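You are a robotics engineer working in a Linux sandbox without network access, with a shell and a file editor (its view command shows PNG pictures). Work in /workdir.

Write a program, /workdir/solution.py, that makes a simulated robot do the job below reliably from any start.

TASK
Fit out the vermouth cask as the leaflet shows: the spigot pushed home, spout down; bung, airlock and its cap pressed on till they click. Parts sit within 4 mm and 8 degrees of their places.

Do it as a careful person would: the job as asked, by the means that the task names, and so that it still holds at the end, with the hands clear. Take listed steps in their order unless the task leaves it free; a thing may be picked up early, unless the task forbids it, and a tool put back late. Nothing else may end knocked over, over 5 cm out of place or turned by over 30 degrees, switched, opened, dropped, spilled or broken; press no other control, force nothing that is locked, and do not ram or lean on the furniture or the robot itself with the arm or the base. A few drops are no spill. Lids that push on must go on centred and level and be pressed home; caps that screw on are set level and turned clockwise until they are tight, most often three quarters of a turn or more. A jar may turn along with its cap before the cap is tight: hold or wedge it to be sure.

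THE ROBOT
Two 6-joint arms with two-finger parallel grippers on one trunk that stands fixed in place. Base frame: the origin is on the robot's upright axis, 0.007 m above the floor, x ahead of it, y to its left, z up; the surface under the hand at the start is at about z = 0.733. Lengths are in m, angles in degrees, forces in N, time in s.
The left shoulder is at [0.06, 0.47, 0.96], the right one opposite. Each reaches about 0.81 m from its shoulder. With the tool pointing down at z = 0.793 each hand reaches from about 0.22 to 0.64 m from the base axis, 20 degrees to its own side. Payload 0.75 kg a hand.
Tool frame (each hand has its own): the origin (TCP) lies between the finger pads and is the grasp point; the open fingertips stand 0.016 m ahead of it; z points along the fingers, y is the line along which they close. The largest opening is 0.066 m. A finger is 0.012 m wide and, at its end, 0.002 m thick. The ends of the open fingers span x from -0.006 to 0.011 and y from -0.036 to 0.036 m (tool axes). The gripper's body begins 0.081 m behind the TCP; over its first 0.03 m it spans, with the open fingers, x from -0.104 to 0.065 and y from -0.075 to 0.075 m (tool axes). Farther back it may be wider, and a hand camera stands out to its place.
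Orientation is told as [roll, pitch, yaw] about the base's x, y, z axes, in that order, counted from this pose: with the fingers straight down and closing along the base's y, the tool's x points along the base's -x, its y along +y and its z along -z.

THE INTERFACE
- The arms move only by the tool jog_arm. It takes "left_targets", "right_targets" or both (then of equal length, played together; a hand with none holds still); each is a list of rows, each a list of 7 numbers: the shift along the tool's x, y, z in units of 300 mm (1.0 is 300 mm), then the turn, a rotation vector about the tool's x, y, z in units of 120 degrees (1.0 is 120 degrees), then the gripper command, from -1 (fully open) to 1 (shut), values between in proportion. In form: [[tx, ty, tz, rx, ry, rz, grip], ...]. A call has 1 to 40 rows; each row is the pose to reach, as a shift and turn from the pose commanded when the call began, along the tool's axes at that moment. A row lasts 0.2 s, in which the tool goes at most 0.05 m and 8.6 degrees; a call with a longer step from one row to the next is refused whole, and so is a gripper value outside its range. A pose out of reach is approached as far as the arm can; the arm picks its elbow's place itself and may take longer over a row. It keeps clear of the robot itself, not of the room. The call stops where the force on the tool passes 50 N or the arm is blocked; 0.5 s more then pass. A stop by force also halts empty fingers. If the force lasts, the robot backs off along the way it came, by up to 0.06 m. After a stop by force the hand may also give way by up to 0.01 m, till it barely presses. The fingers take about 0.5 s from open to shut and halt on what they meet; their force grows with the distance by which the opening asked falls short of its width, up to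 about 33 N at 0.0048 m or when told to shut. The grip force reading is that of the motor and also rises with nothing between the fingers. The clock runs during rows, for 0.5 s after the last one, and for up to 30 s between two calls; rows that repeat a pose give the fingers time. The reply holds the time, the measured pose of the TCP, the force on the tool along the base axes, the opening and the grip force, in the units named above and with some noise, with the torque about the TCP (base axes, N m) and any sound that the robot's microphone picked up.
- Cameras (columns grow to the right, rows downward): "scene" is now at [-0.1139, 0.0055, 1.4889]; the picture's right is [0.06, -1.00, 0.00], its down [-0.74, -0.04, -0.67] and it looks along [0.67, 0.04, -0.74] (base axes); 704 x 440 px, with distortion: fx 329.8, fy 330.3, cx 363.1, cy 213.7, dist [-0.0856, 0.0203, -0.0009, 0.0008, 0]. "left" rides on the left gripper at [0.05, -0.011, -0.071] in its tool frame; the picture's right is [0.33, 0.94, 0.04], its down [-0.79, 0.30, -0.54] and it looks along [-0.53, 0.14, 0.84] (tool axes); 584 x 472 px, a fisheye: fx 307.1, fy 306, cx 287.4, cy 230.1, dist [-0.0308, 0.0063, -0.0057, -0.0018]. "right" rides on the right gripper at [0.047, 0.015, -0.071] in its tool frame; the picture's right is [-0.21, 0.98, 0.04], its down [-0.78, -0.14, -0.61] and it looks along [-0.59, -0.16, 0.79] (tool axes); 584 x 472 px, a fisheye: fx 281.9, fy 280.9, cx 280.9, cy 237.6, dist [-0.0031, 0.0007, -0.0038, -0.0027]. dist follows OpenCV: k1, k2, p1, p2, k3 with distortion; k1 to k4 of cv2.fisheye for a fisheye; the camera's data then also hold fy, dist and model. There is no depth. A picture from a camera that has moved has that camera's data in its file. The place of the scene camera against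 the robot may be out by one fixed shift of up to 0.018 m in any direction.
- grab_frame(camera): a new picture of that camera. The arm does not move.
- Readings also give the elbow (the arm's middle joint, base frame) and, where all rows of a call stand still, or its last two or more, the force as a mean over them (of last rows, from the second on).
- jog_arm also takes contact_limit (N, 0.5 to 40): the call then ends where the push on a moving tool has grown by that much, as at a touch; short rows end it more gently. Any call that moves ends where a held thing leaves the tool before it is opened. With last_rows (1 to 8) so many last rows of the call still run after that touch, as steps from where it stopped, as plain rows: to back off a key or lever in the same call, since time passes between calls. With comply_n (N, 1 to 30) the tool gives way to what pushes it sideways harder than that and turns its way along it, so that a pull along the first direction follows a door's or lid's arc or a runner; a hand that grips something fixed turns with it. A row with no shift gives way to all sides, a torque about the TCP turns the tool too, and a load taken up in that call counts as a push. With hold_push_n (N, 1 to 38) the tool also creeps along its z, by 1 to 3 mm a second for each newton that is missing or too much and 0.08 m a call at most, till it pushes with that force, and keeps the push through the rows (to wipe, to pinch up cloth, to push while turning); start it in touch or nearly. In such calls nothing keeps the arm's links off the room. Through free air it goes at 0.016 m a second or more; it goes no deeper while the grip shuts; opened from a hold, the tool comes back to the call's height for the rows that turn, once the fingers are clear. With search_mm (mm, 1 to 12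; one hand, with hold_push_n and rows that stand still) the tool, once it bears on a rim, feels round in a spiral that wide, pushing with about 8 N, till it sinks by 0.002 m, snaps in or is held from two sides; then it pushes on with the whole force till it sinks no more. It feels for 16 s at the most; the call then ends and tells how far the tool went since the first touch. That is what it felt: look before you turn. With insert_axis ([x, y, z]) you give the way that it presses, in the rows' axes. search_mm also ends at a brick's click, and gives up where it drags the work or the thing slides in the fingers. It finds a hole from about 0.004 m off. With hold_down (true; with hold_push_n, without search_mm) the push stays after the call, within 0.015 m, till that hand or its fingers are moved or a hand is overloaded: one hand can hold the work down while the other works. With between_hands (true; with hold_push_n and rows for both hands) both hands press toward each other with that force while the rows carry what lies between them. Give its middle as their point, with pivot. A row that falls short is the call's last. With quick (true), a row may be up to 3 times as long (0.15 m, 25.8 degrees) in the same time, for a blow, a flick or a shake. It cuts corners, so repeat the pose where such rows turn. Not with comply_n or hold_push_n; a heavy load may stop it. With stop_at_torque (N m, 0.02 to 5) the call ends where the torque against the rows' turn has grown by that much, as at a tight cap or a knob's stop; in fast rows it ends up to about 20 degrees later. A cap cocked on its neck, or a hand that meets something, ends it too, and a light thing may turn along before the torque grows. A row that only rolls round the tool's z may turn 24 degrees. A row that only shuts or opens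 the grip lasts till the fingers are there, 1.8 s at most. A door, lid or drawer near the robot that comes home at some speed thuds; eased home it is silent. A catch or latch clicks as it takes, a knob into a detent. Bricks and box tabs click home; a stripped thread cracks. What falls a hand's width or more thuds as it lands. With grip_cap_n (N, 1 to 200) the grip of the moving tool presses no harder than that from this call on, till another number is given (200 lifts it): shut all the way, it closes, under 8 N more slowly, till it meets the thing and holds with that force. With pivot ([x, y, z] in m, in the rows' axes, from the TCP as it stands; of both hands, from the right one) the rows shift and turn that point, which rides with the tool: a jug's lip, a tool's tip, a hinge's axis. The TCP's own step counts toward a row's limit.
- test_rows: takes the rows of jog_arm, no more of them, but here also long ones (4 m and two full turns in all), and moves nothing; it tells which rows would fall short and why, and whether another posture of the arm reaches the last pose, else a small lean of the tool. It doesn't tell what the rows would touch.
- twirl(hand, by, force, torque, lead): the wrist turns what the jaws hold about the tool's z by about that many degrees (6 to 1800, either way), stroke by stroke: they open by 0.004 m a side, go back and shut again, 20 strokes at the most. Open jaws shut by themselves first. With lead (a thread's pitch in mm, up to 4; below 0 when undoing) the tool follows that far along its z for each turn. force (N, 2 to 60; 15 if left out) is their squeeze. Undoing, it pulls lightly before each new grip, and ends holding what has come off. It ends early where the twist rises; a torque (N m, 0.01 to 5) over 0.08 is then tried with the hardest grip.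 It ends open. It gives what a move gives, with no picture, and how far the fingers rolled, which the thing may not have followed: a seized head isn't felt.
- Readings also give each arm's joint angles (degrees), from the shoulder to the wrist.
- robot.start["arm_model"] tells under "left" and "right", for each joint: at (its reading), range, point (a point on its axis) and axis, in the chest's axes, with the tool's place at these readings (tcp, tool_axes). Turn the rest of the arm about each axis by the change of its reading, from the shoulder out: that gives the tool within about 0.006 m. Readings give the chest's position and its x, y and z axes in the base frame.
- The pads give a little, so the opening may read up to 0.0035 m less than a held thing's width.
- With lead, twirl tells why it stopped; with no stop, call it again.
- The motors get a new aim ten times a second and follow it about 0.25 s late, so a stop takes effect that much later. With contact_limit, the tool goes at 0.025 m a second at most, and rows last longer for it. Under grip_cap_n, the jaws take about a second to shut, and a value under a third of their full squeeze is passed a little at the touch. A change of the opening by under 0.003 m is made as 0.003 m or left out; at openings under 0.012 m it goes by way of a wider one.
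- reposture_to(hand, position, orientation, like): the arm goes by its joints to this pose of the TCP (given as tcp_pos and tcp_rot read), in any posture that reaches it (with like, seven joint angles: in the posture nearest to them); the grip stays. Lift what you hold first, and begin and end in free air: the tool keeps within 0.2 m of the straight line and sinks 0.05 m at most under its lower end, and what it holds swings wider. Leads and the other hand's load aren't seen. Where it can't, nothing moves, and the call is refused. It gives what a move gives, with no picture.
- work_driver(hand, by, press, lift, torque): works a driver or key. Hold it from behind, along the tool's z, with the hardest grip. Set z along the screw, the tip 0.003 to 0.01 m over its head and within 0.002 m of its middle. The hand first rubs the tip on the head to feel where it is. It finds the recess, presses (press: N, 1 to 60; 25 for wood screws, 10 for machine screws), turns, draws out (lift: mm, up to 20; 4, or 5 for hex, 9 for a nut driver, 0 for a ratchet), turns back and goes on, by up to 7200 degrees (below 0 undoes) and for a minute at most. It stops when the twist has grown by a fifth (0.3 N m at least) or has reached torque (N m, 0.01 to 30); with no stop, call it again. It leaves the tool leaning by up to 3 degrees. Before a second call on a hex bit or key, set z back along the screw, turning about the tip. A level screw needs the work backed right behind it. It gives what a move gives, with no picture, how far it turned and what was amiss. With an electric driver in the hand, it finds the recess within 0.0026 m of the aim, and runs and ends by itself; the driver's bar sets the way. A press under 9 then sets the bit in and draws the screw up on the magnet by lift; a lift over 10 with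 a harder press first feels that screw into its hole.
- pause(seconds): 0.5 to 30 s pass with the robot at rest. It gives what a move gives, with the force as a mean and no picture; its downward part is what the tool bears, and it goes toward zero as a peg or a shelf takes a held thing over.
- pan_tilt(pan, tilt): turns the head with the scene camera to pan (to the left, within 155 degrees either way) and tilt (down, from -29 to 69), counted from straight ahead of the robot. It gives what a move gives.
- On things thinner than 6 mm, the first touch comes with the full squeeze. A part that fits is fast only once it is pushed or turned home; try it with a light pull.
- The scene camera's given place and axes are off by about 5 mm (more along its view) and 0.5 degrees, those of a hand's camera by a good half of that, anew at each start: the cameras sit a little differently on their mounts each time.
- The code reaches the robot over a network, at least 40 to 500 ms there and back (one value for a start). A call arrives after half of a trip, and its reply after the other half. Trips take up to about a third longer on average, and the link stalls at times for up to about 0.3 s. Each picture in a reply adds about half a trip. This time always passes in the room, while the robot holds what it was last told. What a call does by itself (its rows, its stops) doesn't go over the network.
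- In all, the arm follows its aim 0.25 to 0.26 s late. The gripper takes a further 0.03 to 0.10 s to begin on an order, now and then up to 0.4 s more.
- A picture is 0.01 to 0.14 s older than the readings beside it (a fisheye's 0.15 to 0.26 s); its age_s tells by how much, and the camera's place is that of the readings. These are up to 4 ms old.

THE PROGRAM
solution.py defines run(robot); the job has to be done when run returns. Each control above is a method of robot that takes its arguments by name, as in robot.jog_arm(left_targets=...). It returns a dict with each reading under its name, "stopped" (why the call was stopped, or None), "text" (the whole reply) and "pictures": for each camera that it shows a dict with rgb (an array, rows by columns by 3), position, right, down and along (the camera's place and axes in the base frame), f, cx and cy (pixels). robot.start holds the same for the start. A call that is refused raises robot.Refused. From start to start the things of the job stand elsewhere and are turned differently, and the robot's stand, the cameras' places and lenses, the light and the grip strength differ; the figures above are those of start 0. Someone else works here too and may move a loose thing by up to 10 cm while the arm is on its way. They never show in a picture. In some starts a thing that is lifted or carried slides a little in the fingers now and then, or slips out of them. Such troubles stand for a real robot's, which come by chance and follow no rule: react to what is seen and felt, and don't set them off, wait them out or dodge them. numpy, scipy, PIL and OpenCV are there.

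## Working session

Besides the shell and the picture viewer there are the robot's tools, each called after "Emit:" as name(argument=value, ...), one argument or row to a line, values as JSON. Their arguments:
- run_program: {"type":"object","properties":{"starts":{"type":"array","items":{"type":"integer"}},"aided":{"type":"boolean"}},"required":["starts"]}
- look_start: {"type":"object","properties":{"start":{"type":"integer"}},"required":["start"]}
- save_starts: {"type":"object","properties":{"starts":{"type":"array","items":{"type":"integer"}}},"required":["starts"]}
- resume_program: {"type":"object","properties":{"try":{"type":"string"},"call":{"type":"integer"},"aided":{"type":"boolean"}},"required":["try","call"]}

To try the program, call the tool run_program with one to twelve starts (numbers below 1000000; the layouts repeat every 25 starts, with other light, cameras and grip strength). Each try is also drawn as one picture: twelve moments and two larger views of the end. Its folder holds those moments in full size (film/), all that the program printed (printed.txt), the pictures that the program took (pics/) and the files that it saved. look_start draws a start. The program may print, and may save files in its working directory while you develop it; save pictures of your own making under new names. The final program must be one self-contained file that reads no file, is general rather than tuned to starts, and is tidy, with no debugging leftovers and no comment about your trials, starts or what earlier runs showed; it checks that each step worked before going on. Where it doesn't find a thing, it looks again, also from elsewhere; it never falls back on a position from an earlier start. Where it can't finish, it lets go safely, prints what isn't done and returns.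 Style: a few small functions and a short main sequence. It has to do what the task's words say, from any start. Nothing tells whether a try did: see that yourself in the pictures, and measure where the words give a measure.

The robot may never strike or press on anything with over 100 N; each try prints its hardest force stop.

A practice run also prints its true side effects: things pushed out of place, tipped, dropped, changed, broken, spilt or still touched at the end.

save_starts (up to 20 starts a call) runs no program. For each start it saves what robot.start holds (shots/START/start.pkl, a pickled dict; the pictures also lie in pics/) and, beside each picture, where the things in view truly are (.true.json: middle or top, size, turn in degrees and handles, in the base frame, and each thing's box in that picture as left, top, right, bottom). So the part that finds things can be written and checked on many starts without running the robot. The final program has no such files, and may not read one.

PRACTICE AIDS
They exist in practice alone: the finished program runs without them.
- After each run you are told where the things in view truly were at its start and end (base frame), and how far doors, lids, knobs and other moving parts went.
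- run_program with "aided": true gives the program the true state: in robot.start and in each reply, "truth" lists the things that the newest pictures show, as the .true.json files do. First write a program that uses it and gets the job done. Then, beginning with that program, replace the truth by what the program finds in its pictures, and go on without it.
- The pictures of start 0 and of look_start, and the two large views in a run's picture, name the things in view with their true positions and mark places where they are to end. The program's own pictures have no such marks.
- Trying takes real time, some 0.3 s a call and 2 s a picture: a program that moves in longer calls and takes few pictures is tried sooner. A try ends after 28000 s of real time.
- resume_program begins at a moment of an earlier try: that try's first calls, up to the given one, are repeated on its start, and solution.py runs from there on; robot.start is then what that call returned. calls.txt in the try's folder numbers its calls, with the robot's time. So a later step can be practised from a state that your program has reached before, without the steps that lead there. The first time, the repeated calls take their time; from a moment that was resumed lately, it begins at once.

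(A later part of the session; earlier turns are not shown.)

```bash
cd /workdir; cat src/10_geometry.py src/20_shapes.py src/25_parts.py src/30_arm.py
```

```text
"""Fit out the vermouth cask: drip cup, spigot, handle, bung, airlock, float and cap.

The hand cameras survey the table, which also calibrates both arms. Each part is then
found by its outline, carried (by way of the table where it must change hands or grip),
fitted and checked by sight. Lengths are in mm, angles in radians, forces in N; poses
are 4 x 4 matrices in the base frame unless their name says otherwise.
"""
from contextlib import suppress
from copy import copy
from dataclasses import dataclass, replace
from itertools import combinations, product

import cv2
import numpy as np
from numpy.linalg import inv, norm
from scipy import ndimage, sparse
from scipy.spatial import ConvexHull
from scipy.spatial.transform import Rotation

DEG = np.pi / 180
X, Y, Z = np.eye(3)
DICE = np.random.default_rng(0)


class Setback(Exception):
    """A step did not come out as planned."""


# ---------------------------------------------------------------------------- geometry

def pose(shift=(0, 0, 0), turn=(0, 0, 0)):
    """Rigid transforms from shifts and rotation vectors."""
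    shift, turn = np.broadcast_arrays(np.asarray(shift, float), np.asarray(turn, float))
    out = np.tile(np.eye(4), shift.shape[:-1] + (1, 1))
    matrices = Rotation.from_rotvec(turn.reshape(-1, 3).copy()).as_matrix()
    out[..., :3, :3] = matrices.reshape(turn.shape + (3,))
    out[..., :3, 3] = shift
    return out


def spin(axis, angles):
    return pose(turn=np.multiply.outer(angles, axis))


def nudge(six):
    return pose(six[..., :3], six[..., 3:])


def twist(transform):
    """The shift and rotation vector of transforms, as six numbers each."""
    shift = transform[..., :3, 3]
    turn = Rotation.from_matrix(transform[..., :3, :3].reshape(-1, 3, 3)).as_rotvec()
    return np.concatenate([shift, turn.reshape(shift.shape)], -1)


def apply(transform, points):
    """Every one of the points under every one of the transforms."""
    points = np.asarray(points, float)
    if points.ndim == 1:
        return transform[..., :3, :3] @ points + transform[..., :3, 3]
    return points @ np.swapaxes(transform[..., :3, :3], -1, -2) + transform[..., None, :3, 3]


def unit(vectors):
    return vectors / (norm(vectors, axis=-1, keepdims=True) + 1e-12)


def skew(vectors):
    return np.cross(np.eye(3), vectors[..., None, :])


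def overhang(points, edges):
    """How far points lie outside the edges of a convex area, seen from above."""
    return (points[..., :2] @ edges[:, :2].T + edges[:, 2]).max(-1)


def glide(start, end, step):
    """Poses along the straight way from start to end, at most step apart."""
    way = twist(inv(start) @ end)
    count = int(max(norm(way[:3]), 150 * norm(way[3:])) / step) + 1
    return start @ nudge(np.linspace(0, way, count + 1)[1:])


# ------------------------------------------------------------------------------ shapes

def lathe(*profile, axis=Z, at=(0, 0, 0)):
    """Corners of a convex turned solid, from (radius, height) pairs."""
    around = apply(spin(axis, np.arange(24) * 15 * DEG), np.roll(axis, 1))
    return np.concatenate([radius * around + height * axis for radius, height in profile]) + at


def box(*spans):
    return np.array(list(product(*spans)), float)


def rounded(corners, radius):
    """A box with its edges rounded off."""
    ball = apply(spin(Z, np.arange(15, 360, 30) * DEG), apply(spin(Y, np.arange(15, 180, 30) * DEG), 1.035 * Z)).reshape(-1, 3)
    return corners.mean(0) + np.sign(ball) * (np.ptp(corners, axis=0) / 2 - radius) + radius * ball


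class Shape:
    """A union of convex solids, which looks alike in so many turns about its z axis.

    Solids given as clear do not hide what lies behind them; mouth is the radius of an opening in the top."""

    def __init__(self, *solids, clear=(), turns=1, mouth=0):
        self.turns, self.alike, self.mouth = turns, spin(Z, np.arange(turns) * 2 * np.pi / turns), mouth
        self.corners = np.concatenate([*solids, *clear])
        self.middle = (self.corners.min(0) + self.corners.max(0)) / 2
        self.radius = norm(self.corners - self.middle, axis=1).max()
        self.solids, edges = [], []
        for corners in (*solids, *clear):
            hull, middle = ConvexHull(corners), corners.mean(0)
            radius = norm(corners - middle, axis=1).max()
            self.solids.append((middle, radius, np.unique(hull.equations.round(4), axis=0)))
            for face, corner in np.argwhere(hull.neighbors > np.arange(len(hull.neighbors))[:, None]):
                normals = hull.equations[[face, hull.neighbors[face, corner]], :3]
                start, end = corners[np.delete(hull.simplices[face], corner)]
                if normals[0] @ normals[1] < .9999:
                    count = int(norm(end - start) / np.clip(radius / 9, 3, 8)) + 1
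                    edges += [(start + (end - start) * (k + .5) / count, unit(end - start), *normals)
                              for k in range(count)]
        self.opaque, self.edges = self.solids[:len(solids)], np.swapaxes(edges, 0, 1)
        points = DICE.uniform(self.corners.min(0), self.corners.max(0), (int(60 * self.radius), 3))
        self.inside = points[Thing('', self, np.eye(4)).distance(points) < 0]


@dataclass(eq=False)
class Thing:
    name: str
    shape: Shape
    pose: np.ndarray
    scale: float = 1

    def place(self, points):
        return apply(self.pose, np.asarray(points) * self.scale)

    def local(self, points):
        return apply(inv(self.pose), points) / self.scale

    @property
    def middle(self):
        return self.place(self.shape.middle)

    def distance(self, points, far=60):
        """How far points lie outside the thing, up to far."""
        points = self.local(points)
        out = np.full(points.shape[:-1], float(far))
        close = norm(points - self.shape.middle, axis=-1) < self.shape.radius + far
        points, gaps = points[close], out[close]
        for middle, radius, planes in self.shape.solids:
            near = norm(points - middle, axis=1) - radius < gaps
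            gaps[near] = np.minimum(gaps[near], (planes[:, :3] @ points[near].T + planes[:, 3:]).max(0) * self.scale)
        out[close] = gaps
        return out

    def hides(self, eye, points, margin):
        """Which of the points the thing, grown by margin, hides from the eye."""
        eye = self.local(eye)
        rays, hidden = self.local(points) - eye, np.zeros(len(points), bool)
        directions = unit(rays)
        for middle, radius, planes in self.shape.opaque:
            near = ~hidden & (norm(middle - eye) ** 2 - (directions @ (middle - eye)) ** 2 < (radius + margin) ** 2)
            if near.any():
                rate = planes[:, :3] @ rays[near].T + 1e-9
                share = (margin - planes[:, :3] @ eye - planes[:, 3])[:, None] / rate
                hidden[near] = np.where(rate < 0, share, 0).max(0) < np.where(rate > 0, share, 1).min(0)
        return hidden

    def outline(self, eye):
        """Points and directions of the edges that show from the eye."""
        points, along, first, second = self.shape.edges
        to_eye = unit(self.local(eye) - points)
        facing = np.sort([(first * to_eye).sum(1), (second * to_eye).sum(1)], axis=0)
        shown = (facing[1] > 0) & ((facing[0] < 0) | ((first * second).sum(1) < .85))
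        at_top = points + to_eye * (self.shape.corners[:, 2].max() - points[:, 2:]) / np.maximum(to_eye[:, 2:], 1e-6)
        covered = shown & (norm(at_top[:, :2], axis=1) >= self.shape.mouth)
        shown[covered] = ~self.hides(eye, self.place(points[covered]), -.15)
        return self.place(points[shown]), along[shown] @ self.pose[:3, :3].T


def staves(*profile):
    return lathe(*profile, axis=X, at=110.7 * Z)


def disc(radius, height, **place):
    return lathe((radius, height - .1), (radius, height), **place)


ROUND = 360
HOOPS = [(71.4, 34.9), (70, 48.1), (65.4, 75.9), (61.7, 92.8)]
BOARD = box((-184.8, 84.6), (-59.7, 59.7), (.5, 10))
CASK = Shape(staves((71.4, -34.9), (72.1, 0), (71.4, 34.9)),
             *[staves(*np.multiply(HOOPS[k:k + 2], (1, end))) for k in range(3) for end in (1, -1)],
             *[box((54.2 * end, 69.6 * end), (-55, 55), (10, 62)) for end in (1, -1)],
             BOARD, lathe((19.1, 175), (19.1, 195)),
             clear=[disc(13.8, 195.1), disc(25, 15.8, at=-150 * X), disc(29, 15.5, at=-150 * X)])
BLOCK = Shape(box((-85, 85), (-40, 40), (0, 22)), turns=2)
REST = Shape(box((-60, 60), (-25, 25), (0, 7.3)),
             *[box(x, y, (7.3, top)) for x in ((-15.8, -8.2), (36.3, 43.9))
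               for y, top in (((-20, 20), 31.2), ((-20, -11), 40.3), ((11, 20), 40.3))])
LEAFLET = Shape(np.r_[box((-212, 212), (0, 1), [4]), box((-212, 212), (153, 154), [268])],
                box((-212, 212), (1, 120), (0, 3)))
CUP = Shape(lathe((21.4, 0), (25.9, 26.2)), clear=[disc(20, 4.1)], turns=ROUND, mouth=24)
SPIGOT = Shape(lathe((8.3, 0), (9.3, 25.4)), lathe((12.4, 25.4), (12.4, 33.4)), lathe((9.5, 33.4), (9.5, 80)),
               lathe((13.5, -10.6), (13.5, 14.2), axis=X, at=83.4 * Z), lathe((6.5, -10), (5, -29.6), axis=X, at=83.4 * Z),
               clear=[disc(6.8, 14.3, axis=X, at=83.4 * Z)])
HANDLE = Shape(lathe((5.1, 0), (5.1, 17.3)), lathe((8.8, 17.3), (8.8, 22.2)),
               rounded(box((-4.1, 4.1), (-16.8, 16.8), (22.5, 39.5)), 2.4), turns=2)
BUNG = Shape(lathe((11, 0), (12.2, 12)), lathe((17, 12), (17, 26)), clear=[disc(6, 26.1)], turns=ROUND)
AIRLOCK = Shape(lathe((3.8, 0), (3.8, 16.5)), lathe((3.8, 15.5), (19, 23.5), (19, 66)), turns=ROUND)
FLOAT = Shape(lathe((12.5, 0), (12.5, 31.5), (4.4, 36.5)), lathe((4.4, 35.5), (4.4, 51.2)), turns=ROUND)
CAP = Shape(lathe((22.4, 0), (22.4, 10)), lathe((15.8, 10), (15.8, 25.4)), turns=ROUND)
PLATFORM = Thing('platform', Shape(box((-300, 178), (-620, 620), (0, 838))), np.eye(4))
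UNSEEN = Thing('unseen', Shape(box((180, 1e3), (-1e3, 1e3), (0, 980)), box((560, 1e3), (-1e3, 1e3), (0, 1040))), np.eye(4))
TABLE = Shape(box((0, 1e3), (-1e3, 1e3), (-50, 0)))


@dataclass
class Part:
    """What a part looks like, and where and how it is fitted to its host."""
    shape: Shape
    colour: str
    host: str
    seat: np.ndarray        # its pose in the host's frame
    depth: float            # how far it goes in, along its own -z
    snaps: bool = False
    stands: bool = True


PARTS = {  # in the leaflet's order
    'cup': Part(CUP, 'red', 'cask', pose((-150, 0, 12)), 6),
    'spigot': Part(SPIGOT, 'wood', 'cask', pose((-67.2, 0, 79.6), -90 * DEG * Y), 25.5, stands=False),
    'handle': Part(HANDLE, 'dark', 'spigot', pose((-3.1, 0, 83.4), 90 * DEG * Y), 17.5),
    'bung': Part(BUNG, 'red', 'cask', pose(184.5 * Z), 10.5, snaps=True),
    'airlock': Part(AIRLOCK, 'clear', 'bung', pose(9.6 * Z), 16.5, snaps=True, stands=False),
    'float': Part(FLOAT, 'yellow', 'airlock', pose(25.5 * Z), 41),
    'cap': Part(CAP, 'blue', 'airlock', pose(59 * Z), 7, snaps=True),
}
AROUND = np.arange(0, 360, 15) * DEG
ALONG_X, ALONG_Y = AROUND[6::12], AROUND[::12]
HOLDS = {  # where a thing may be pinched: height, thickness there, depth in the jaws, and the ways they may close
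    'cask': [(191.5, 38.2, 0, ALONG_X)],
    'cup': [(18, 51, 0, AROUND)],
    'spigot': [(50, 19, 0, AROUND), (58, 19, 0, AROUND)],
    'handle': [(33, 8.2, 0, ALONG_X), (31, 33.6, 0, ALONG_Y)],
    'bung': [(20, 34, 0, AROUND), (22.5, 34, 0, AROUND)],
    'airlock': [(height, 38, bite, AROUND) for height in (38, 52) for bite in (0, 8)],
    'float': [(49, 9, 0, AROUND), (24, 25, 0, AROUND)],
    'cap': [(19, 31.6, 0, AROUND), (22, 31.6, 0, AROUND), (5, 44.8, 0, AROUND)],
}
PRESSES = {'bung': (26, 18), 'airlock': (62, 24), 'cap': (25.4, 18)}  # height and spread of fingertips that bear on top


def nearest_alike(place, thing):
    """Of the poses in which a thing at this place looks the same, the one nearest to its own."""
    turn, step = inv(place) @ thing.pose, 2 * np.pi / thing.shape.turns
    return place @ spin(Z, step * round(np.arctan2(turn[1, 0] - turn[0, 1], turn[0, 0] + turn[1, 1]) / step))


# -------------------------------------------------------------------------------- arms

JOINT_AXES = np.array([Z, Y, Y, Z, Y, Z])
LINKS = np.array([0 * Z, 0 * Z, 59.55 * X + 300 * Z, 300 * Z, 0 * Z, 199.7 * Z])
JOINT_RANGE = np.array([[-172, -100, 22, -172, -101, -172], [172, 68, 174, 172, 122, 172]]) * DEG
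STIFFNESS = np.array([43, 230, 280, 78, 90, 10]) * 1e3
WEIGHTS = [(1, (40, 0, 204), 8), (2, (0, 0, 188), 7), (5, (-10, 0, -130), 9)]
FINGERS_DOWN = spin(Y, np.pi)
OPEN, PINCH = 66, np.array([2.7, 0, 10.5])
FINGER = np.r_[box((-2, 7.5), (0, 2), [16.5]), box((-20, 22.5), [4], [-32]), box((-20, 21), [27.5], [-37]),
               box((-23, 29), (5, 26.5), [-70])]
FINGERS = {side: Shape(FINGER * [1, side, 1]) for side in (1, -1)}


def chain(base, joints):
    """The frame after each joint; the last one is the tool's."""
    frames = [base]
    for index, (link, axis) in enumerate(zip(LINKS, JOINT_AXES)):
        frames.append(frames[-1] @ pose(link, joints[..., index, None] * axis))
    return frames[1:]


class Arm:
    """One arm, in its true joint angles: the readings plus the calibrated offsets."""

    def __init__(self, robot, side):
        self.robot, self.side = robot, side
        self.sign = 1 if side == 'left' else -1
        self.shoulder = np.array([60, 470 * self.sign, 960.])
        self.errors, self.heading, self.grip = np.zeros((3, 6)), np.zeros(6), OPEN
        self.load, self.grasp, self.heard_click = None, None, False
        self.read(robot.start)
        self.stated_mount = inv(self.stated) @ camera_pose(robot.start['pictures'][side])
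        self.reset_aim()

    def tool_at(self, joints):
        return chain(self.base, joints)[-1]

    def stated_at(self, readings):
        return chain(pose(self.shoulder), readings)[-1]

    def postures(self, tool):
        """Both elbow-up joint solutions for tool poses; NaN where out of reach."""
        upper, lower, hand = norm(LINKS[[2, 3, 5]], axis=1)
        crank = np.arctan2(LINKS[2, 0], LINKS[2, 2])
        tool = inv(self.base) @ tool
        x, y, z = np.moveaxis(apply(tool, -hand * Z), -1, 0)
        cosine = (x * x + y * y + z * z - upper ** 2 - lower ** 2) / (2 * upper * lower)
        bend, waist = np.arccos(np.clip(cosine, -1, 1)), np.arctan2(y, x)
        lean = np.arctan2(np.hypot(x, y), z) - np.arctan2(lower * np.sin(bend), upper + lower * cosine)
        wrist = spin(Y, -lean - bend) @ spin(Z, -waist) @ tool
        both = np.array([np.stack([waist, lean - crank, bend + crank,
                                   np.arctan2(flip * wrist[..., 1, 2], flip * wrist[..., 0, 2]),
                                   flip * np.arccos(np.clip(wrist[..., 2, 2], -1, 1)),
                                   np.arctan2(flip * wrist[..., 2, 1], -flip * wrist[..., 2, 0])], -1)
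                         for flip in (1, -1)])
        return np.where(np.abs(cosine)[..., None] < 1, both, np.nan)

    def solve(self, tools):
        """Joint angles along a run of tool poses that begins near the present posture."""
        path = [self.joints]
        for options in np.swapaxes(self.postures(np.asarray(tools)), 0, 1):
            if np.isnan(options).any():
                raise Setback('the way is out of reach')
            path.append(options[norm(options - path[-1], axis=1).argmin()])
        return np.array(path[1:])

    def torques(self, joints, link, point, force):
        """The joint torques of a force that acts at a point of a link."""
        frames = np.array(chain(self.base, joints))
        axes = np.einsum('nij,nj->ni', frames[:, :3, :3], JOINT_AXES)
        levers = apply(frames[link], point) - frames[:, :3, 3]
        return np.cross(axes, levers) @ force * (np.arange(6) <= link)

    def lag(self, joints):
        """How far the aim must lead each joint against weight and friction."""
        load = sum(self.torques(joints, link, point, -weight * Z) for link, point, weight in WEIGHTS) / 1e3
        friction = np.array([.15, .4, .38, .15, .2, .15]) + np.array([0, .1, 0, 0, 0, 0]) * np.abs(load)
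        sag = np.array([0, .14, 0, 0, 0, 0]) + np.array([0, .16, .085, .7, .5, 0]) * load
        return (self.heading * friction - sag) * DEG

    @property
    def joints(self):
        return self.reading + self.offset

    @property
    def tool(self):
        return self.tool_at(self.joints)

    @property
    def mount(self):
        return self.stated_mount @ nudge(self.errors[2])

    @property
    def base(self):
        return pose(self.shoulder) @ nudge(self.errors[0])

    @property
    def offset(self):
        return self.errors[1]

    def ask(self, control, **arguments):
        try:
            reply = getattr(self.robot, control)(**arguments)
        except self.robot.Refused as reason:
            raise Setback(reason) from None
        self.heard_click |= any(line.startswith('heard') and ('snap' in line or 'click' in line)
                                for line in reply['text'].splitlines())
        return reply

    def read(self, reply):
        turn = Rotation.from_euler('xyz', reply[self.side + '_tcp_rot'], degrees=True).as_rotvec()
        self.stated = pose(np.array(reply[self.side + '_tcp_pos']) * 1e3, turn) @ FINGERS_DOWN
        angles = np.array(reply[self.side + '_joint angles']) * DEG
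        angles[::2] *= -self.sign
        self.reading = self.sharpen(np.delete(angles, 2), self.stated)
        self.width = reply[self.side + '_gripper_width'] * 1e3
        if self.load:
            self.load.pose = self.tool @ self.grasp

    def sharpen(self, joints, tool):
        """Refine rounded joint readings by the finer reading of the tool's pose."""
        here, scale = inv(self.stated_at(joints)), np.repeat([1, 1 / DEG], 3)
        slope = twist(here @ self.stated_at(joints + 1e-5 * np.eye(6))) * scale * 1e5
        return joints + np.linalg.solve(slope @ slope.T + np.eye(6) / DEG ** 2, slope @ (twist(here @ tool) * scale))

    def reset_aim(self):
        """Hold the present posture by an absolute command, so that the commanded pose is known."""
        self.heading = np.zeros(6)
        aim = self.aim_for(self.joints)
        tool, like = self.stated_at(aim), np.insert(aim, 2, 0) / DEG
        like[::2] *= -self.sign
        turn = Rotation.from_matrix((tool @ FINGERS_DOWN)[:3, :3]).as_euler('xyz', degrees=True)
        self.read(self.ask('reposture_to', hand=self.side, position=(tool[:3, 3] / 1e3).tolist(),
                           orientation=turn.tolist(), like=like.tolist()))
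        self.aim = aim

    def aim_for(self, joints, force=0 * Z, point=0 * Z):
        """The command that holds a posture while a point of the tool pushes with a force."""
        return joints - self.offset + self.lag(joints) + self.torques(joints, 5, point, force) / STIFFNESS

    def follow(self, path):
        """Move through joint postures."""
        aims, self.goal = [self.aim], self.joints
        for joints in path:
            self.heading = np.clip(self.heading + (joints - self.goal) / (.15 * DEG), -1, 1)
            aims += self.steps(aims[-1], self.aim_for(joints))
            self.goal = joints
        self.play(aims[1:])
        if norm((self.tool - self.tool_at(self.goal))[:3, 3]) > 25:
            self.reset_aim()
            raise Setback(f'the {self.side} arm fell short')

    def steps(self, start, end):
        """Aims from start to end, close enough together to be rows."""
        for count in range(1, 200):
            aims = np.linspace(start, end, count + 1)
            tools = self.stated_at(aims)
            way = twist(inv(tools[:-1]) @ tools[1:])
            if norm(way[:, :3], axis=1).max() < 40 and norm(way[:, 3:], axis=1).max() < 8 * DEG \
                    and np.abs(end - start).max() < 10 * DEG * count:
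                return list(aims[1:])

    def play(self, aims):
        """Send the arm through these aims, and let it come to rest."""
        aims = np.array(aims + aims[-1:] * 2)
        for batch in np.array_split(aims, len(aims) // 22 + 1):
            rows = twist(inv(self.stated_at(self.aim)) @ self.stated_at(batch)) / np.repeat([300, 120 * DEG], 3)
            rows = np.c_[rows, np.full(len(rows), 1 - 2 * self.grip / OPEN)]
            reply = self.ask('jog_arm', **{self.side + '_targets': rows.tolist()})
            self.read(reply)
            self.aim = self.reading if reply['stopped'] else batch[-1]
            if reply['stopped']:
                self.reset_aim()
                raise Setback(reply['stopped'])

    def line(self, tool, step=15):
        self.follow(self.solve(glide(self.tool, tool, step)))

    def settle(self, tool, within=1.5):
        """Go straight to a pose, and correct until the readings agree with it."""
        self.line(tool, 10)
        for _ in range(3):
            if norm(twist(inv(tool) @ self.tool) * np.repeat([1, 40], 3)) < within:
                break
            self.line(tool)

    def push(self, force, point=0 * Z):
        """Bear with a force on whatever keeps this point of the tool from its last goal."""
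        self.heading = np.zeros(6)
        self.play(self.steps(self.aim, self.aim_for(self.goal, force, point)))

    def set_grip(self, width):
        self.grip = min(width, OPEN)
        self.play([self.aim])

    def look(self):
        return View(self, self.ask('grab_frame', camera=self.side)['pictures'][self.side])


def camera_pose(picture):
    axes = np.array([picture['right'], picture['down'], picture['along']]).T
    return pose(np.array(picture['position']) * 1e3, Rotation.from_matrix(axes).as_rotvec())
```

```bash
cd /workdir; cat src/40_vision.py src/45_calibration.py; cat dev/x.py dev/sv.py dev/mkresume.sh dev/build.sh dev/rb.py
```

```text
# ------------------------------------------------------------------------------ vision

class View:
    """A picture from a hand camera."""

    def __init__(self, arm, picture):
        self.arm, self.picture, self.stated = arm, picture, camera_pose(picture)
        self.reading, self.width = arm.reading, arm.width
        self.locate()

    def camera_for(self, errors):
        """Where the camera was, given errors of the arm's base, its joints and the camera's mount."""
        base, joints, mount = np.moveaxis(errors, -2, 0)
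        tool = chain(pose(self.arm.shoulder) @ nudge(base), self.reading + joints)[-1]
        return tool @ inv(self.arm.stated_at(self.reading)) @ self.stated @ nudge(mount)

    def locate(self):
        """Work out from the arm's calibration where the camera and the fingers were."""
        self.camera = self.camera_for(self.arm.errors)
        self.eye, self.tool = self.camera[:3, 3], self.camera @ inv(self.arm.mount)
        self.screens = [Thing('finger', shape, self.tool @ pose(side * self.width / 2 * Y))
                        for side, shape in FINGERS.items()]

    def bend(self, angles):
        return np.polyval([*self.picture['dist'][::-1], 1], np.minimum(angles ** 2, 1.7))

    def project(self, points):
        x, y, z = np.moveaxis(apply(inv(self.camera), points), -1, 0)
        off_axis, lens = np.hypot(x, y) + 1e-9, self.picture
        angles = np.arctan2(off_axis, z)
        stretch = angles * self.bend(angles) / off_axis
        return np.stack([lens['cx'] + lens['f'] * stretch * x, lens['cy'] + lens['fy'] * stretch * y], -1)

    def rays(self, pixels):
        """Directions, in the camera's axes, in which pixels look."""
        lens = self.picture
        flat = (pixels - [lens['cx'], lens['cy']]) / [lens['f'], lens['fy']]
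        angles = bent = norm(flat, axis=1, keepdims=True)
        for _ in range(10):
            angles = bent / self.bend(angles)
        return np.c_[np.sin(angles) * unit(flat), np.cos(angles)]

    def sees(self, points, screens=(), margin=1.5):
        """Which points are in the picture, and behind neither the fingers nor the screens."""
        half = np.array(self.picture['rgb'].shape[1::-1]) / 2
        spread = np.abs(self.project(points) - half)
        seen = (spread < half - 4).all(1) & (norm(spread, axis=1) < .82 * norm(half))
        for thing in (*self.screens, *screens):
            seen[seen] = ~thing.hides(self.eye, points[seen], margin)
        return seen


def sample(image, pixels):
    """Values of an image at a two-dimensional array of pixels."""
    return cv2.remap(image, pixels.astype(np.float32), None, cv2.INTER_LINEAR, borderMode=cv2.BORDER_REPLICATE)


SCAN = np.arange(-16, 17)
WIDE, ROUGH, FINE = [(4, 8), (3, 6), (2, 6)], [(1.2, 8), (.9, 5)], [(.5, 3), (0, 2)]


def scan_edges(thing, view, screens, axes, grain=0):
    """Contrast across the thing's expected edges, and how these move with its pose and scale."""
    points, along = thing.outline(view.eye)
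    seen = view.sees(points, [other for other in screens if other.name not in (thing.name, 'table')])
    if seen.sum() < 8:
        return np.zeros((0, len(SCAN))), np.zeros((0, 7))
    points, along = points[seen], along[seen]
    pixels = view.project(points)
    slope = (view.project(points[:, None] + .1 * np.eye(3)) - pixels[:, None]) * 10
    stride = max(1, grain * view.picture['f'] / norm(points - view.eye, axis=1).mean())
    tangent = stride * unit(np.einsum('ni,nij->nj', along, slope))
    normal = tangent[:, ::-1] * [1, -1]
    line = pixels[:, None] + SCAN[:, None] * normal[:, None]
    image = cv2.GaussianBlur(view.picture['rgb'], (0, 0), .5 * stride - .4).astype(np.float32)
    strip = np.array([sample(image, line + aside * tangent[:, None]) for aside in (-1.5, 0, 1.5)])
    across = norm(np.gradient(strip.mean(0), axis=1), axis=2)
    aslant = norm(strip[2] - strip[0], axis=2) / 3
    contrast = across ** 3 / (across ** 2 + (2 * aslant) ** 2 + 1e-3) / (3 + .03 * strip.mean((0, 2, 3))[:, None])
    push, lever = np.einsum('nij,nj->ni', slope, normal) / stride ** 2, points - axes[:3, 3]
    return contrast, np.c_[push @ axes[:3, :3], np.cross(lever, push) @ axes[:3, :3], ((points - thing.pose[:3, 3]) * push).sum(1)]


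def pick_edges(contrast, expected, window):
    """Place (in pixels) and weight of the likeliest edge on each scan line."""
    before, here, after = contrast[:, :-2], contrast[:, 1:-1], contrast[:, 2:]
    places = SCAN[1:-1] + np.clip((after - before) / (4 * here - 2 * (before + after) + 1e-6), -.5, .5)
    likely = here ** 2 / (1 + here ** 2) * (here >= np.maximum(before, after))
    likely = likely / (1 + ((places.T - expected).T / window) ** 2) ** 2
    best = np.arange(len(here)), (likely * here ** .25).argmax(1)
    return places[best], likely[best]


def fit(thing, views, screens, freedom, axes=None, passes=ROUGH + FINE):
    """Move a thing onto the edges in the views; returns the share of its outline that is met.

    freedom is how far it may be off: shifts and turns (degrees) in the given axes, then scale."""
    axes = pose(thing.pose[:3, 3]) if axes is None else axes
    doubt = np.resize([*freedom, 0], 7) * [1, 1, 1, DEG, DEG, DEG, 1] + 1e-7
    total = np.zeros(7)
    for grain, window in passes:
        contrast, slope = map(np.concatenate, zip(*[scan_edges(thing, view, screens, axes, grain) for view in views]))
        step = np.zeros(7)
        for _ in range(4):
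            places, weights = pick_edges(contrast, slope @ step, window)
            weighted = slope.T * weights / (3 * window ** 2)
            step = np.linalg.solve(weighted @ slope + np.diag(doubt ** -2), weighted @ places - total / doubt ** 2)
        total += step
        thing.pose = axes @ nudge(step[:6]) @ inv(axes) @ thing.pose
        thing.scale *= 1 + step[6]
    return weights.sum() / (len(weights) + 12)


def search(thing, views, screens, freedom, axes=None, tries=10):
    """Fit a thing from its expected pose and from others around that; returns the best share met, and its pose."""
    axes = pose(thing.middle) if axes is None else axes
    doubt, options = np.multiply(freedom, [1, 1, 1, DEG, DEG, DEG]) + 1e-7, []
    for index in range(tries):
        option = replace(thing, pose=axes @ nudge(DICE.normal(0, doubt) * (index > 1)) @ inv(axes) @ thing.pose)
        met = fit(option, views, screens, freedom, axes, ROUGH + FINE if index else FINE * 2)
        option.pose = nearest_alike(option.pose, thing)
        surprise = norm(twist(inv(axes) @ option.pose @ inv(thing.pose) @ axes) / (doubt + 1e-3))
        options.append((met - .015 * surprise, met, option.pose))
    return max(options, key=lambda option: option[0])[1:]


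def unless_clearly(usual, unusual):
    """The result of the usual search, unless that of the other is clearly better."""
    return usual if usual[0] > .85 * unusual[0] else unusual


# ------------------------------------------------------------------------- calibration

ARM_DOUBT = np.repeat([3, .3 * DEG, .5 * DEG, 3 * DEG, 3, .4 * DEG], 3)


def landmarks(view):
    """Camera rays and descriptors of the picture's distinctive spots."""
    grey = cv2.cvtColor(view.picture['rgb'], cv2.COLOR_RGB2GRAY)
    spots, marks = cv2.SIFT_create(1500, contrastThreshold=.015).detectAndCompute(grey, None)
    rays = view.rays(np.array([spot.pt for spot in spots]) - .25)
    seen = view.sees(apply(view.camera, 300 * rays), margin=2.5)
    return rays[seen], np.sqrt(marks / marks.sum(1, keepdims=True))[seen]


def pair_up(views, spots, tolerance):
    """Indices of the spots that look alike in two views and whose rays about meet."""
    ours, theirs = (rays @ view.camera[:3, :3].T for view, (rays, _) in zip(views, spots))
    baseline = unit(views[1].eye - views[0].eye)
    parallax = np.arccos(theirs @ baseline) - np.arccos(ours @ baseline)[:, None]
    meeting = (np.abs(unit(np.cross(baseline, ours)) @ theirs.T) < tolerance) & (-tolerance < parallax) & (parallax < 1)
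    alike = spots[0][1] @ spots[1][1].T * meeting
    second, best = np.partition(alike, -2, axis=1)[:, -2:].T
    partner = alike.argmax(1)
    good = np.flatnonzero((best >= alike.max(0)[partner]) & (1 - best < np.minimum(.08, .5 * (1 - second))))
    return np.c_[good, partner[good]]


def track(views, tolerance):
    """Sightings of the spots that several views share: view number, spot number and ray."""
    spots = [landmarks(view) for view in views]
    starts = np.cumsum([0] + [len(rays) for rays, _ in spots])
    links = np.concatenate([pair_up((views[a], views[b]), (spots[a], spots[b]), tolerance) + starts[[a, b]]
                            for a, b in combinations(range(len(views)), 2)])
    graph = sparse.coo_matrix((np.ones(len(links)), links.T), shape=(starts[-1],) * 2)
    labels = sparse.csgraph.connected_components(graph, directed=False)[1]
    kept = np.bincount(labels)[labels] > 1
    return (np.repeat(np.arange(len(views)), np.diff(starts))[kept], np.unique(labels[kept], return_inverse=True)[1],
            np.concatenate([rays for rays, _ in spots])[kept])


def blocks(matrices, columns):
    return sparse.bsr_matrix((matrices, columns, np.arange(len(columns) + 1))).tocsr()


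def triangulate(views, sightings, window):
    """For each sighting: the eye, the ray, the way from the eye to the spot, and a weight."""
    seer, spot, rays = sightings
    cameras = np.array([view.camera for view in views])[seer]
    eyes, rays = cameras[:, :3, 3], np.einsum('nij,nj->ni', cameras[:, :3, :3], rays)
    across = np.eye(3) - rays[:, :, None] * rays[:, None]
    weights, ranges = np.ones(len(rays)), np.full(len(rays), 1500.)
    for _ in range(4):
        pull = (across + 1e-6 * np.eye(3)) * ((weights / ranges) ** 2)[:, None, None]
        firmness, moment = np.zeros((spot.max() + 1, 3, 3)), np.zeros((spot.max() + 1, 3, 1))
        np.add.at(firmness, spot, pull)
        np.add.at(moment, spot, pull @ (eyes + rays * ranges[:, None])[..., None])
        ways = np.linalg.solve(firmness, moment)[spot, :, 0] - eyes
        ranges = norm(ways, axis=1)
        misses = norm(unit(ways) - rays, axis=1)
        used, weights = weights, 1 / (1 + (misses / window) ** 2 + (120 / ranges) ** 6)
    return eyes, rays, ways, used


def sighting_equations(views, sightings, slopes, window):
    """Normal equations, in the arms' errors, for making the rays to each spot meet."""
    eyes, rays, ways, weights = triangulate(views, sightings, window)
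    (seer, spot, _), ranges, used = sightings, norm(ways, axis=1), 2 * weights / window
    lean = (np.eye(3) - unit(ways)[:, :, None] * unit(ways)[:, None]) * (used / ranges)[:, None, None]
    by_camera = np.concatenate([-lean, lean @ skew(eyes) + skew(rays) * used[:, None, None]], 2)
    by_error = (by_camera @ slopes[seer]).reshape(3 * len(rays), -1)
    by_error = np.c_[by_error, ((rays - unit(ways)) * used[:, None]).ravel()]
    firmness = np.tile(1e-9 * np.eye(3), (spot.max() + 1, 1, 1))
    np.add.at(firmness, spot, lean @ lean)
    shared = blocks(lean, spot).T @ by_error
    return by_error.T @ by_error - shared.T @ (blocks(inv(firmness), np.arange(len(firmness))) @ shared)


def edge_equations(views, thing, screens, slopes, window):
    """Normal equations, in the arms' errors, for meeting the edges of a thing that stands level."""
    system = np.diag(np.r_[np.array([50, 50, 50, 1e-6, 1e-6, .1, .1]) ** -2, np.zeros(slopes.shape[2] + 1)])
    for view, slope in zip(views, slopes):
        contrast, by_thing = scan_edges(thing, view, screens, np.eye(4))
        places, weights = pick_edges(contrast, 0, window)
        rows = np.c_[by_thing, -by_thing[:, :6] @ slope, places]
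        system += rows.T * weights @ rows / 2
    return system[7:, 7:] - system[7:, :7] @ np.linalg.solve(system[:7, :7], system[:7, 7:])


def calibrate(arms, views, windows, things=()):
    """Find the arms' errors from spots in the room and the edges of known things; returns the spots."""
    sightings, count = track(views, 2 * windows[0]), len(ARM_DOUBT)
    for window in windows:
        slopes = np.zeros((len(views), 6, 2 * count))
        for view, slope in zip(views, slopes):
            varied = view.camera_for(view.arm.errors + 1e-6 * np.eye(count).reshape(count, -1, 6))
            slope[:, arms.index(view.arm) * count + np.arange(count)] = twist(varied @ inv(view.camera)).T * 1e6
        system = sighting_equations(views, sightings, slopes, window)
        system += sum(edge_equations(views, thing, things, slopes, 600 * window) for thing in things)
        errors, trust = np.ravel([arm.errors for arm in arms]), np.tile(ARM_DOUBT, 2) ** -2
        step = np.linalg.solve(system[:-1, :-1] + np.diag(trust), system[:-1, -1] - trust * errors)
        for arm, change in zip(arms, step.reshape(2, -1, 6)):
            arm.errors += change
        for view in views:
            view.locate()
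        for thing in things:
            fit(thing, views, things, (5, 5, 5, 0, 0, 1, .01), passes=FINE[:1])
    eyes, _, ways, weights = triangulate(views, sightings, window)
    return (eyes + ways)[weights > .8]


# dev helpers on top of src/*.py
import os;os.environ["OPENBLAS_NUM_THREADS"]="1"
import glob,pickle,sys,os,time
for _f in sorted(glob.glob('/workdir/src/*.py')): exec(compile(open(_f).read(),_f,'exec'))
np.set_printoptions(precision=1,suppress=True,linewidth=200)
LAY=pickle.load(open('/workdir/dev/layouts.pkl','rb'))
def lay_k(n):
    T=LAY[n%25]['truth'];return sum(T['vermouth cask']['size'])*1e3/(278+144+196)
def lay_cask(t,k):
    return pose([t['centre'][0]*1e3,t['centre'][1]*1e3,t['foot_top_z'][0]*1e3],(t['yaw']+90)*DEG*Z)@pose(46*k*X)
def lay_arms(robot,n):
    A=[Arm(robot,s) for s in('left','right')];L=LAY[n%25]
    for a,x in zip(A,(L['x'][:12],L['x'][36:48])):
        a.errors=np.array([np.zeros(6),x[:6],np.r_[x[6:9]*1e3,x[9:]]])
    return A
def extra(r): return [l for l in r['text'].split('\n') if not l.startswith(('left','right','chest','head','t:'))]

from plot import grid,panel
def old_views(d,calibrated=True):
    V=pickle.load(open('/workdir/'+d+'/V.pkl','rb'));A={};out=[]
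    for v in V:
        s=v['side']
        if s not in A:
            a=A[s]=Arm.__new__(Arm);a.side=s;a.sign=1 if s=='left' else -1;a.shoulder=np.array([60,470*a.sign,960.]);x=(v['x'][:12] if s=='left' else v['x'][36:48])*calibrated
            a.errors=np.array([np.zeros(6),x[:6],np.r_[x[6:9]*1e3,x[9:]]]);a.stated_mount=v['M'].copy();a.stated_mount[:3,3]*=1e3;a.held=None;a.grip=66
        a=A[s];a.reading=v['q'];a.width=v['w']*1e3;w=View(a,v['pic']);w.tag=v['tag'];w.truth={t['name']:t for t in v['truth'] or []};w.other=v.get('other');out.append(w)
    return out
def crop(view,c,half,n=300,things=(),screens=(),gamma=.75,dots=True):
    z=unit(c-view.eye);x=unit(np.cross(z,Z+1e-3*X));y=np.cross(z,x);g=np.linspace(-half,half,n)
    im=cv2.remap(view.picture['rgb'],view.project(c+g[None,:,None]*x+g[:,None,None]*y).astype(np.float32),None,cv2.INTER_CUBIC)[...,::-1]
    im=(255*(im/255.)**gamma).astype(np.uint8).copy()
    for t in things:
        P,_=t.outline(view.eye)
        if t.name!='finger': P=P[view.sees(P,[s for s in screens if s.name!=t.name])]
        r=P-view.eye;r=r[r@z>0];r=r/(r@z)[:,None]*norm(c-view.eye)
        for u,v in (np.c_[r@x,r@y]+half)/(2*half)*(n-1):
            if 0<=u<n-1 and 0<=v<n-1: im[int(v):int(v)+2,int(u):int(u)+2]=(0,255,0)
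    return im
NAMES={'vermouth cask':'cask','wooden spigot':'spigot','spigot handle':'handle','copper drip cup':'cup','airlock float':'float','bored bung':'bung','airlock body':'airlock','airlock cap':'cap','fittings block':'block','tap rest':'rest','leaflet':'leaflet'}
def shape_of(n): return globals()[n.upper()]
def lay_world(n):
    E,k,P=pickle.load(open('/workdir/dev/truths.pkl','rb'))[n%25];T={m:Thing(m,shape_of(m),p,k) for m,p in P.items() if m!='leaflet'}
    a,b,c=np.array(LAY[n%25]['truth']['leaflet']['size'])*1e3
    T['leaflet']=Thing('leaflet',Shape(np.r_[box((-a/2,a/2),(-b/2,b/2),(0,8)),box((-a/2,a/2),(b/2-45,b/2),[c])]),P['leaflet'])
    T['table']=Thing('table',Shape(box((0,1e3),(-1e3,1e3),(-50,0))),pose(T['cask'].pose[2,3]*Z));T['platform']=PLATFORM
    return E,T
def lay_views(n):
    V=old_views(LAY[n]['dir']);E,T=lay_world(n);V[0].arm.errors,V[8].arm.errors=E
    for v in V:v.locate()
    return V,T
def cal_err(V,E,z=745):
    """per arm: rms/max shift (mm) of table points between the present calibration and E, after a common rigid fit"""
    P=np.stack(np.meshgrid(np.arange(200,660,50.),np.arange(-400,500,50.),[z]),-1).reshape(-1,3);A=[];B=[];S=[]
    for v in V:
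        C=v.camera_for(E[v.arm.side=='right']);p=P[v.sees(P)&(norm(P-v.eye,axis=1)<550)];r=apply(inv(C),p)@v.camera[:3,:3].T;d=v.eye+r-p;u=unit(r);M=np.eye(3)-u[:,:,None]*u[:,None]
        A.append(M@np.concatenate([np.tile(np.eye(3),(len(p),1,1)),skew(p)],2));B.append(M@d[...,None]);S+=[v.arm.side]*len(p)
    A=np.concatenate(A).reshape(-1,6);B=np.concatenate(B).ravel();e=norm((B-A@np.linalg.lstsq(A,B)[0]).reshape(-1,3),axis=1);S=np.array(S)
    return np.array([[np.sqrt((e[S==s]**2).mean()),e[S==s].max()] for s in('left','right')]).ravel()
def lay_scene(n):
    st=pickle.load(open('/workdir/dev/stage2.pkl','rb'));s3=pickle.load(open('/workdir/dev/stage3.pkl','rb'));V=old_views(LAY[n]['dir'],False)[:16];S=Scene.__new__(Scene);S.arms=[V[0].arm,V[8].arm]
    V[0].arm.errors,V[8].arm.errors=s3[n][0]
    for v in V:v.locate();v.arm.load=None
    S.things={k:Thing(k,shape_of(k),*p) for k,p in s3[n][1].items()};S.table_top=pickle.load(open('/workdir/dev/edges.pkl','rb'))[n];S.hull=s3[n][2];S.fitted=set();S.snapped=set();S.corrected=[];S.cask_place=S.things["cask"].pose;S.letdowns=[];return S,V
class Run:
    """replay of a recorded run: Run('026_200').at(k) -> scene, views, record"""
    def __init__(s,name):
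        s.d=glob.glob('/workdir/runs/'+name.replace('_start','_').replace('_','_start'))[0];s.rec=[];s.name=s.d.split('/')[-1].replace('start','')
        with open(s.d+'/rec.pkl','rb') as f:
            while f.peek(1): s.rec.append(pickle.load(f))
        s.pics=sorted([p for p in glob.glob(s.d+'/pics/*.png') if '/000_' not in p],key=lambda p:int(p.split('/')[-1].split('_')[0]))
    def at(s,k):
        r=s.rec[k];S=Scene.__new__(Scene);S.things={n:Thing(n,shape_of(n),p.copy(),c) for n,(p,c) in r['things'].items()};S.arms=[]
        S.fitted={S.things[n] for n in r['fitted']};S.snapped={S.things[n] for n in r['snapped']};S.corrected=[];S.cask_place=r["place"] if "place" in r else s.rec[1]["things"]["cask"][0];S.letdowns=[];S.table_top=r['top'];V=[]
        for d in r['arms']:
            a=Arm.__new__(Arm);vars(a).update({k:v.copy() if isinstance(v,np.ndarray) else v for k,v in d.items()});a.load=S.things.get(a.load);S.arms.append(a)
        for v in r['views']:
            a=S.arms[v['side']=='right'];keep=a.reading,a.width;a.reading,a.width=v['reading'],v['width']
            V.append(View(a,dict(v['pic'],rgb=cv2.imread(s.pics[v['pic']['no']-1])[...,::-1].copy())));a.reading,a.width=keep
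            V[-1].truth={NAMES.get(t['name']):t for t in v['pic']['truth'] or []}
        return S,V,r
D6=np.repeat([1,DEG],3)
def full(view,S,names=('cask',),gamma=.7):
    im=(255*(view.picture['rgb'][...,::-1]/255.)**gamma).astype(np.uint8).copy()
    for n in names:
        t=S.things[n] if isinstance(n,str) else n;P=t.outline(view.eye)[0];P=P[view.sees(P,[s for s in S.around() if s.name!=t.name])]
        for u,v in view.project(P): im[int(v+.5)-1:int(v+.5)+1,int(u+.5)-1:int(u+.5)+1]=(0,255,0)
    return im
# sv.py run k : montage of the survey's views
from x import *
S,V,r=Run(sys.argv[1]).at(int(sys.argv[2]))
ims=[cv2.resize(v.picture['rgb'][...,::-1],None,fx=.55,fy=.55,interpolation=cv2.INTER_AREA) for v in V]
cv2.imwrite(sys.argv[3] if len(sys.argv)>3 else 'v.jpg',np.vstack([np.hstack(ims[i:i+4]) for i in range(0,16,4)]))
#!/bin/bash
# mkresume.sh rundir rec : dev build that restores the scene of record rec
cat > /tmp/resume_patch.py <<EOP

@_wrap(Scene,'__init__')
def _(f,S,robot):
    for side in('left','right'): robot.start.setdefault('pictures',{}).update(robot.grab_frame(camera=side)['pictures'])
    f(S,robot);_ST['S']=S
    with open('/workdir/runs/$1/rec.pkl','rb') as g:
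        for _k in range($2+1): r=_pk.load(g)
    for a,d in zip(S.arms,r['arms']): a.errors=d['errors'];a.grip=d['grip']
    S.things={n:Thing(n,globals()[n.upper()],p,c) for n,(p,c) in r['things'].items()}
    S.cask_place,S.table_top=r['place'],r['top'];S.fitted={S.things[n] for n in r['fitted']};S.snapped={S.things[n] for n in r['snapped']}
@_wrap(Scene,'take_stock')
def _(f,S,scatter=True):
    if scatter: f(S,scatter)
EOP
[ -n "$3" ] && cat $3 >> /tmp/resume_patch.py
/workdir/dev/build.sh dev /tmp/resume_patch.py
#!/bin/bash
# build.sh [dev]
cd /workdir; cat src/*.py > solution.py
[ "$1" = dev ] && cat dev/tail.py $2 >> solution.py
python3 -m py_compile solution.py && wc -l solution.py; rm -rf __pycache__
# rebuild views of a run without recorder
from x import *
import json
def rebuild(name,like='051_813'):
    d=glob.glob('/workdir/runs/'+name.replace('_','_start'))[0]
    def pic(f): return dict(json.load(open(f[:-4]+'.json')),rgb=cv2.imread(f)[...,::-1].copy())
    S=Run(like).at(0)[0];S.things={};V=[]
    for f in sorted([p for p in glob.glob(d+'/pics/*.png') if '/000_' not in p],key=lambda p:int(p.split('/')[-1].split('_')[0])):
        a=S.arms['right' in f];a.errors=np.zeros((3,6));p=pic(f);a.width=OPEN
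        both=a.postures(camera_pose(p)@inv(a.stated_mount));a.reading=both[0];V.append(View(a,p));V[-1].both=both
    return S,V
if __name__=='__main__':
    S,V=rebuild('050_813');R=Run('051_813').at(1)[0]
    for a,b in zip(S.arms,R.arms): a.errors=b.errors
    for v in V:v.locate()
    S.things=R.things;cases=[]
    for k in(96,116,133,150,167,184,201,221):
        W=V[k:k+16];cask=replace(S.things['cask'],pose=find_cask(W).pose);known=[PLATFORM,cask,S.things['leaflet'],S.things['block']]
        S.things['cask']=cask
        for n in('cup','spigot','handle'): S.things[n]=replace(S.things[n],pose=S.seat(S.things[n]));known.append(S.things[n])
        cases.append((W,known,S.things['bung']))
    pickle.dump(cases,open('/tmp/bung.pkl','wb'))
```

```bash
cd /workdir/dev; head -30 ../runs/067_start954/printed.txt; ls ../runs/067_start954; python sv.py 067_954 0; cat tail.py
```

```text
Looking again, because the leaflet was not found
Looking again, because the leaflet was not found
Looking again, because the leaflet was not found
Looking again, because the leaflet was not found
Looking again, because the leaflet was not found
Looking again, because the leaflet was not found
Looking again, because the leaflet was not found
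Looking again, because the leaflet was not found
Looking again, because the leaflet was not found
Looking again, because the leaflet was not found
Looking again, because the leaflet was not found
Looking again, because the leaflet was not found
Not fitted: cup, spigot, handle, bung, airlock, float, cap
! ! ! ! ! ! ! ! ! ! ! ! | fitted 0 | real 1694 cpu 278
calls.txt
film
film.png
log.txt
pics
plays.pkl
printed.txt
rec.pkl
solution.py


# ---- dev recorder
import pickle as _pk, time as _tm, traceback as _tb, os as _os
np.set_printoptions(precision=1,suppress=True,linewidth=220)
_LOG=open('log.txt','w',1);_ST={'n':0,'pic':0,'t':0,'ims':[],'rec':[],'sum':[]};_D=np.repeat([1,DEG],3)
def _log(*a): print('[%d %.0fs]'%(_ST['n'],_ST['t']),*a,file=_LOG)
class _Rec:
    def __init__(s,r): s.r=r;s.start=r.start;s.Refused=r.Refused
    def __getattr__(s,k):
        def f(**kw):
            _ST['n']+=1
            try: r=getattr(s.r,k)(**kw)
            except s.Refused as e: _log('REFUSED',k,e);raise
            _ST['t']=r.get('t',_ST['t']);ex=[l for l in r['text'].split('\n') if not l.startswith(('left','right','chest','head','t:','stops so far'))]
            if k=='grab_frame':
                _ST['pic']+=1
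                for p in r['pictures'].values(): p['no']=_ST['pic'];p['truth']=r.get('truth')
            else:
                _ST['reply']=r
                if ex: _log('   TEXT',k,ex)
            return r
        return f
def _crop(view,t,screens,label,n=240):
    c=t.middle;half=t.shape.radius*1.35;z=unit(c-view.eye);x=unit(np.cross(z,Z+1e-3*X));y=np.cross(z,x);g=np.linspace(-half,half,n)
    im=cv2.remap(view.picture['rgb'],view.project(c+g[None,:,None]*x+g[:,None,None]*y).astype(np.float32),None,cv2.INTER_LINEAR)[...,::-1]
    im=(255*(im/255.)**.75).astype(np.uint8).copy();P,_=t.outline(view.eye);P=P[view.sees(P,[s for s in screens if s.name!=t.name])]
    r=P-view.eye;r=r[r@z>0];r=r/(r@z)[:,None]*norm(c-view.eye)
    for u,v in (np.c_[r@x,r@y]+half)/(2*half)*(n-1):
        if 0<=u<n-1 and 0<=v<n-1: im[int(v):int(v)+2,int(u):int(u)+2]=(0,255,0)
    cv2.putText(im,label,(2,14),0,.45,(0,0,0),3);cv2.putText(im,label,(2,14),0,.45,(255,255,255),1)
    _os.makedirs('w',exist_ok=True);cv2.imwrite('w/%03d_%s.jpg'%(len(_ST['rec'])-1,t.name),im)
def _snap(S): return dict(things={k:(t.pose.copy(),t.scale) for k,t in S.things.items()},fitted=[t.name for t in S.fitted],snapped=[t.name for t in S.snapped],top=S.table_top,place=S.cask_place,call=_ST['n'],
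    arms=[{k:(v.copy() if isinstance(v,np.ndarray) else v.name if isinstance(v,Thing) else v) for k,v in vars(a).items() if k!='robot'} for a in S.arms])
def _vw(v): return dict(side=v.arm.side,reading=v.reading,width=v.width,pic={k:x for k,x in v.picture.items() if k!='rgb'})
def _keep(S,kind,views,name=None):
    _ST['rec'].append(None)
    with open('rec.pkl','ab') as f: _pk.dump(dict(_snap(S),kind=kind,name=name,views=[_vw(v) for v in views]),f)
def _wrap(owner,name):
    def deco(g):
        f=owner[name] if isinstance(owner,dict) else getattr(owner,name)
        w=lambda *a,**k:g(f,*a,**k)
        owner.__setitem__(name,w) if isinstance(owner,dict) else setattr(owner,name,w)
    return deco
@_wrap(globals(),'search')
def _(f,*a,**k): m=f(*a,**k);_ST.setdefault('mets',[]).append(round(float(m[0]),2));return m
@_wrap(Scene,'watch')
def _(f,S,view,t,*a,**k):
    _keep(S,'watch',[view],t.name);P=t.pose.copy();_ST['mets']=[];mode='hand' if t is view.arm.load else 'seat' if S.in_seat(t) else 'table';ax=view.tool@pose(PINCH) if mode=='hand' else P
    try: return f(S,view,t,*a,**k)
    finally:
        _log('  watch#%d'%(len(_ST['rec'])-1),t.name,mode,_ST['mets'],twist(inv(ax)@t.pose@inv(P)@ax)/_D,*(['misfit',twist(inv(nearest_alike(S.seat(t),t))@t.pose)/_D] if t.name in PARTS and S.misfit(t)[0]<15 else []))
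        _crop(view,t,S.around(),'%d %s %s'%(len(_ST['rec'])-1,mode,_ST['mets']))
@_wrap(Scene,'spot_cask')
def _(f,S,views,**k):
    c=S.things['cask'];P=Q=c.pose.copy();_ST['mets']=[]
    try: Q=f(S,views,**k);return Q
    finally: _log('  cask',_ST['mets'],twist(inv(P)@Q)/_D)
@_wrap(Scene,'survey')
def _(f,S,*a,**k): V=f(S,*a,**k);_keep(S,'survey',V);_log('survey#%d'%(len(_ST['rec'])-1));return V
@_wrap(Scene,'take_stock')
def _(f,S,*a,**k):
    _ST['S']=S;old={n:t.middle for n,t in S.things.items()};f(S,*a,**k);_keep(S,'stock',[])
    _log('STOCK#%d'%(len(_ST['rec'])-1),*['%s %s z%.2f;'%(n,t.middle.round(),t.pose[2,2]) for n,t in S.things.items() if n not in old or norm(old[n]-t.middle)>3],'missing',[n for n in SOUGHT if n not in S.things])
def _stop(s): T=s.place@s.tool;return '%s cost %.1f tilt %.0f h %.0f w %.1f at %s q %s'%(s.arm.side,s.cost,np.arccos(-T[2,2]*.99999)/DEG,apply(s.tool,PINCH)[2],s.width,s.place[:3,3].round(),(s.lifted/DEG).round())
for _n in('visit','insert','set_down'):
    @_wrap(globals(),_n)
    def _(f,S,t,s,*a,n=_n):
        _keep(S,n,[],t.name);_log(n.upper()+'#%d'%(len(_ST['rec'])-1),t.name,_stop(s));_ST['sum'].append({'visit':t.name[:3]+s.arm.side[0].upper(),'insert':'>','set_down':'_'}[n]);r=f(S,t,s,*a)
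        return r
@_wrap(globals(),'take')
def _(f,S,t,s): f(S,t,s);_log('  width %.1f'%s.arm.width)
def _force(a): r=_ST['reply'];return np.array(r.get(a.side+'_mean force',r[a.side+'_ft_force']))
@_wrap(Arm,'push')
def _(f,a,force,*k):
    f(a,force,*k);S=_ST['S'];t=a.load;_log('  push %.0f'%norm(force),'F',_force(a),*([twist(inv(nearest_alike(S.seat(t),t))@t.pose)/_D] if t and t.name in PARTS else [t.pose[:3,3]] if t else []),'w %.1f'%a.width)
@_wrap(Arm,'play')
def _(f,a,aims):
    r=dict(side=a.side,aim0=a.aim.copy(),q0=a.reading.copy(),aims=np.array(aims),off=a.offset.copy(),heading=a.heading.copy(),goal=getattr(a,'goal',None),load=a.load and a.load.name,by=[x.name for x in _tb.extract_stack()[-14:-1] if x.name not in('_','<lambda>')])
    try: f(a,aims)
    finally:
        with open('plays.pkl','ab') as g: _pk.dump(dict(r,q=a.reading.copy(),F=_force(a),call=_ST['n']),g)
@_wrap(Arm,'settle')
def _(f,a,tool,*k):
    n=_ST['n'];f(a,tool,*k);_log('  settle',_ST['n']-n,twist(inv(tool)@a.tool)/_D,'F',_force(a))
def _sb(s,*a): Exception.__init__(s,*a);_log('SETBACK',*a,[x.name for x in _tb.extract_stack()[:-1] if x.name not in('_','<lambda>')][-4:],[round(b.width,1) for b in _ST['S'].arms]);_ST['sum'].append('!')
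Setback.__init__=_sb
@_wrap(globals(),'run')
def _(f,robot):
    t0=_tm.time()
    try: f(_Rec(robot))
    except Exception: _log(_tb.format_exc());print(_tb.format_exc()[-600:])
    S=_ST.get('S');_keep(S,'end',[]);_log('END',' '.join(_ST['sum']),'fitted',len(S.fitted));print(' '.join(_ST['sum']),'| fitted',len(S.fitted),'| real %.0f cpu %.0f'%(_tm.time()-t0,_tm.process_time()))
```

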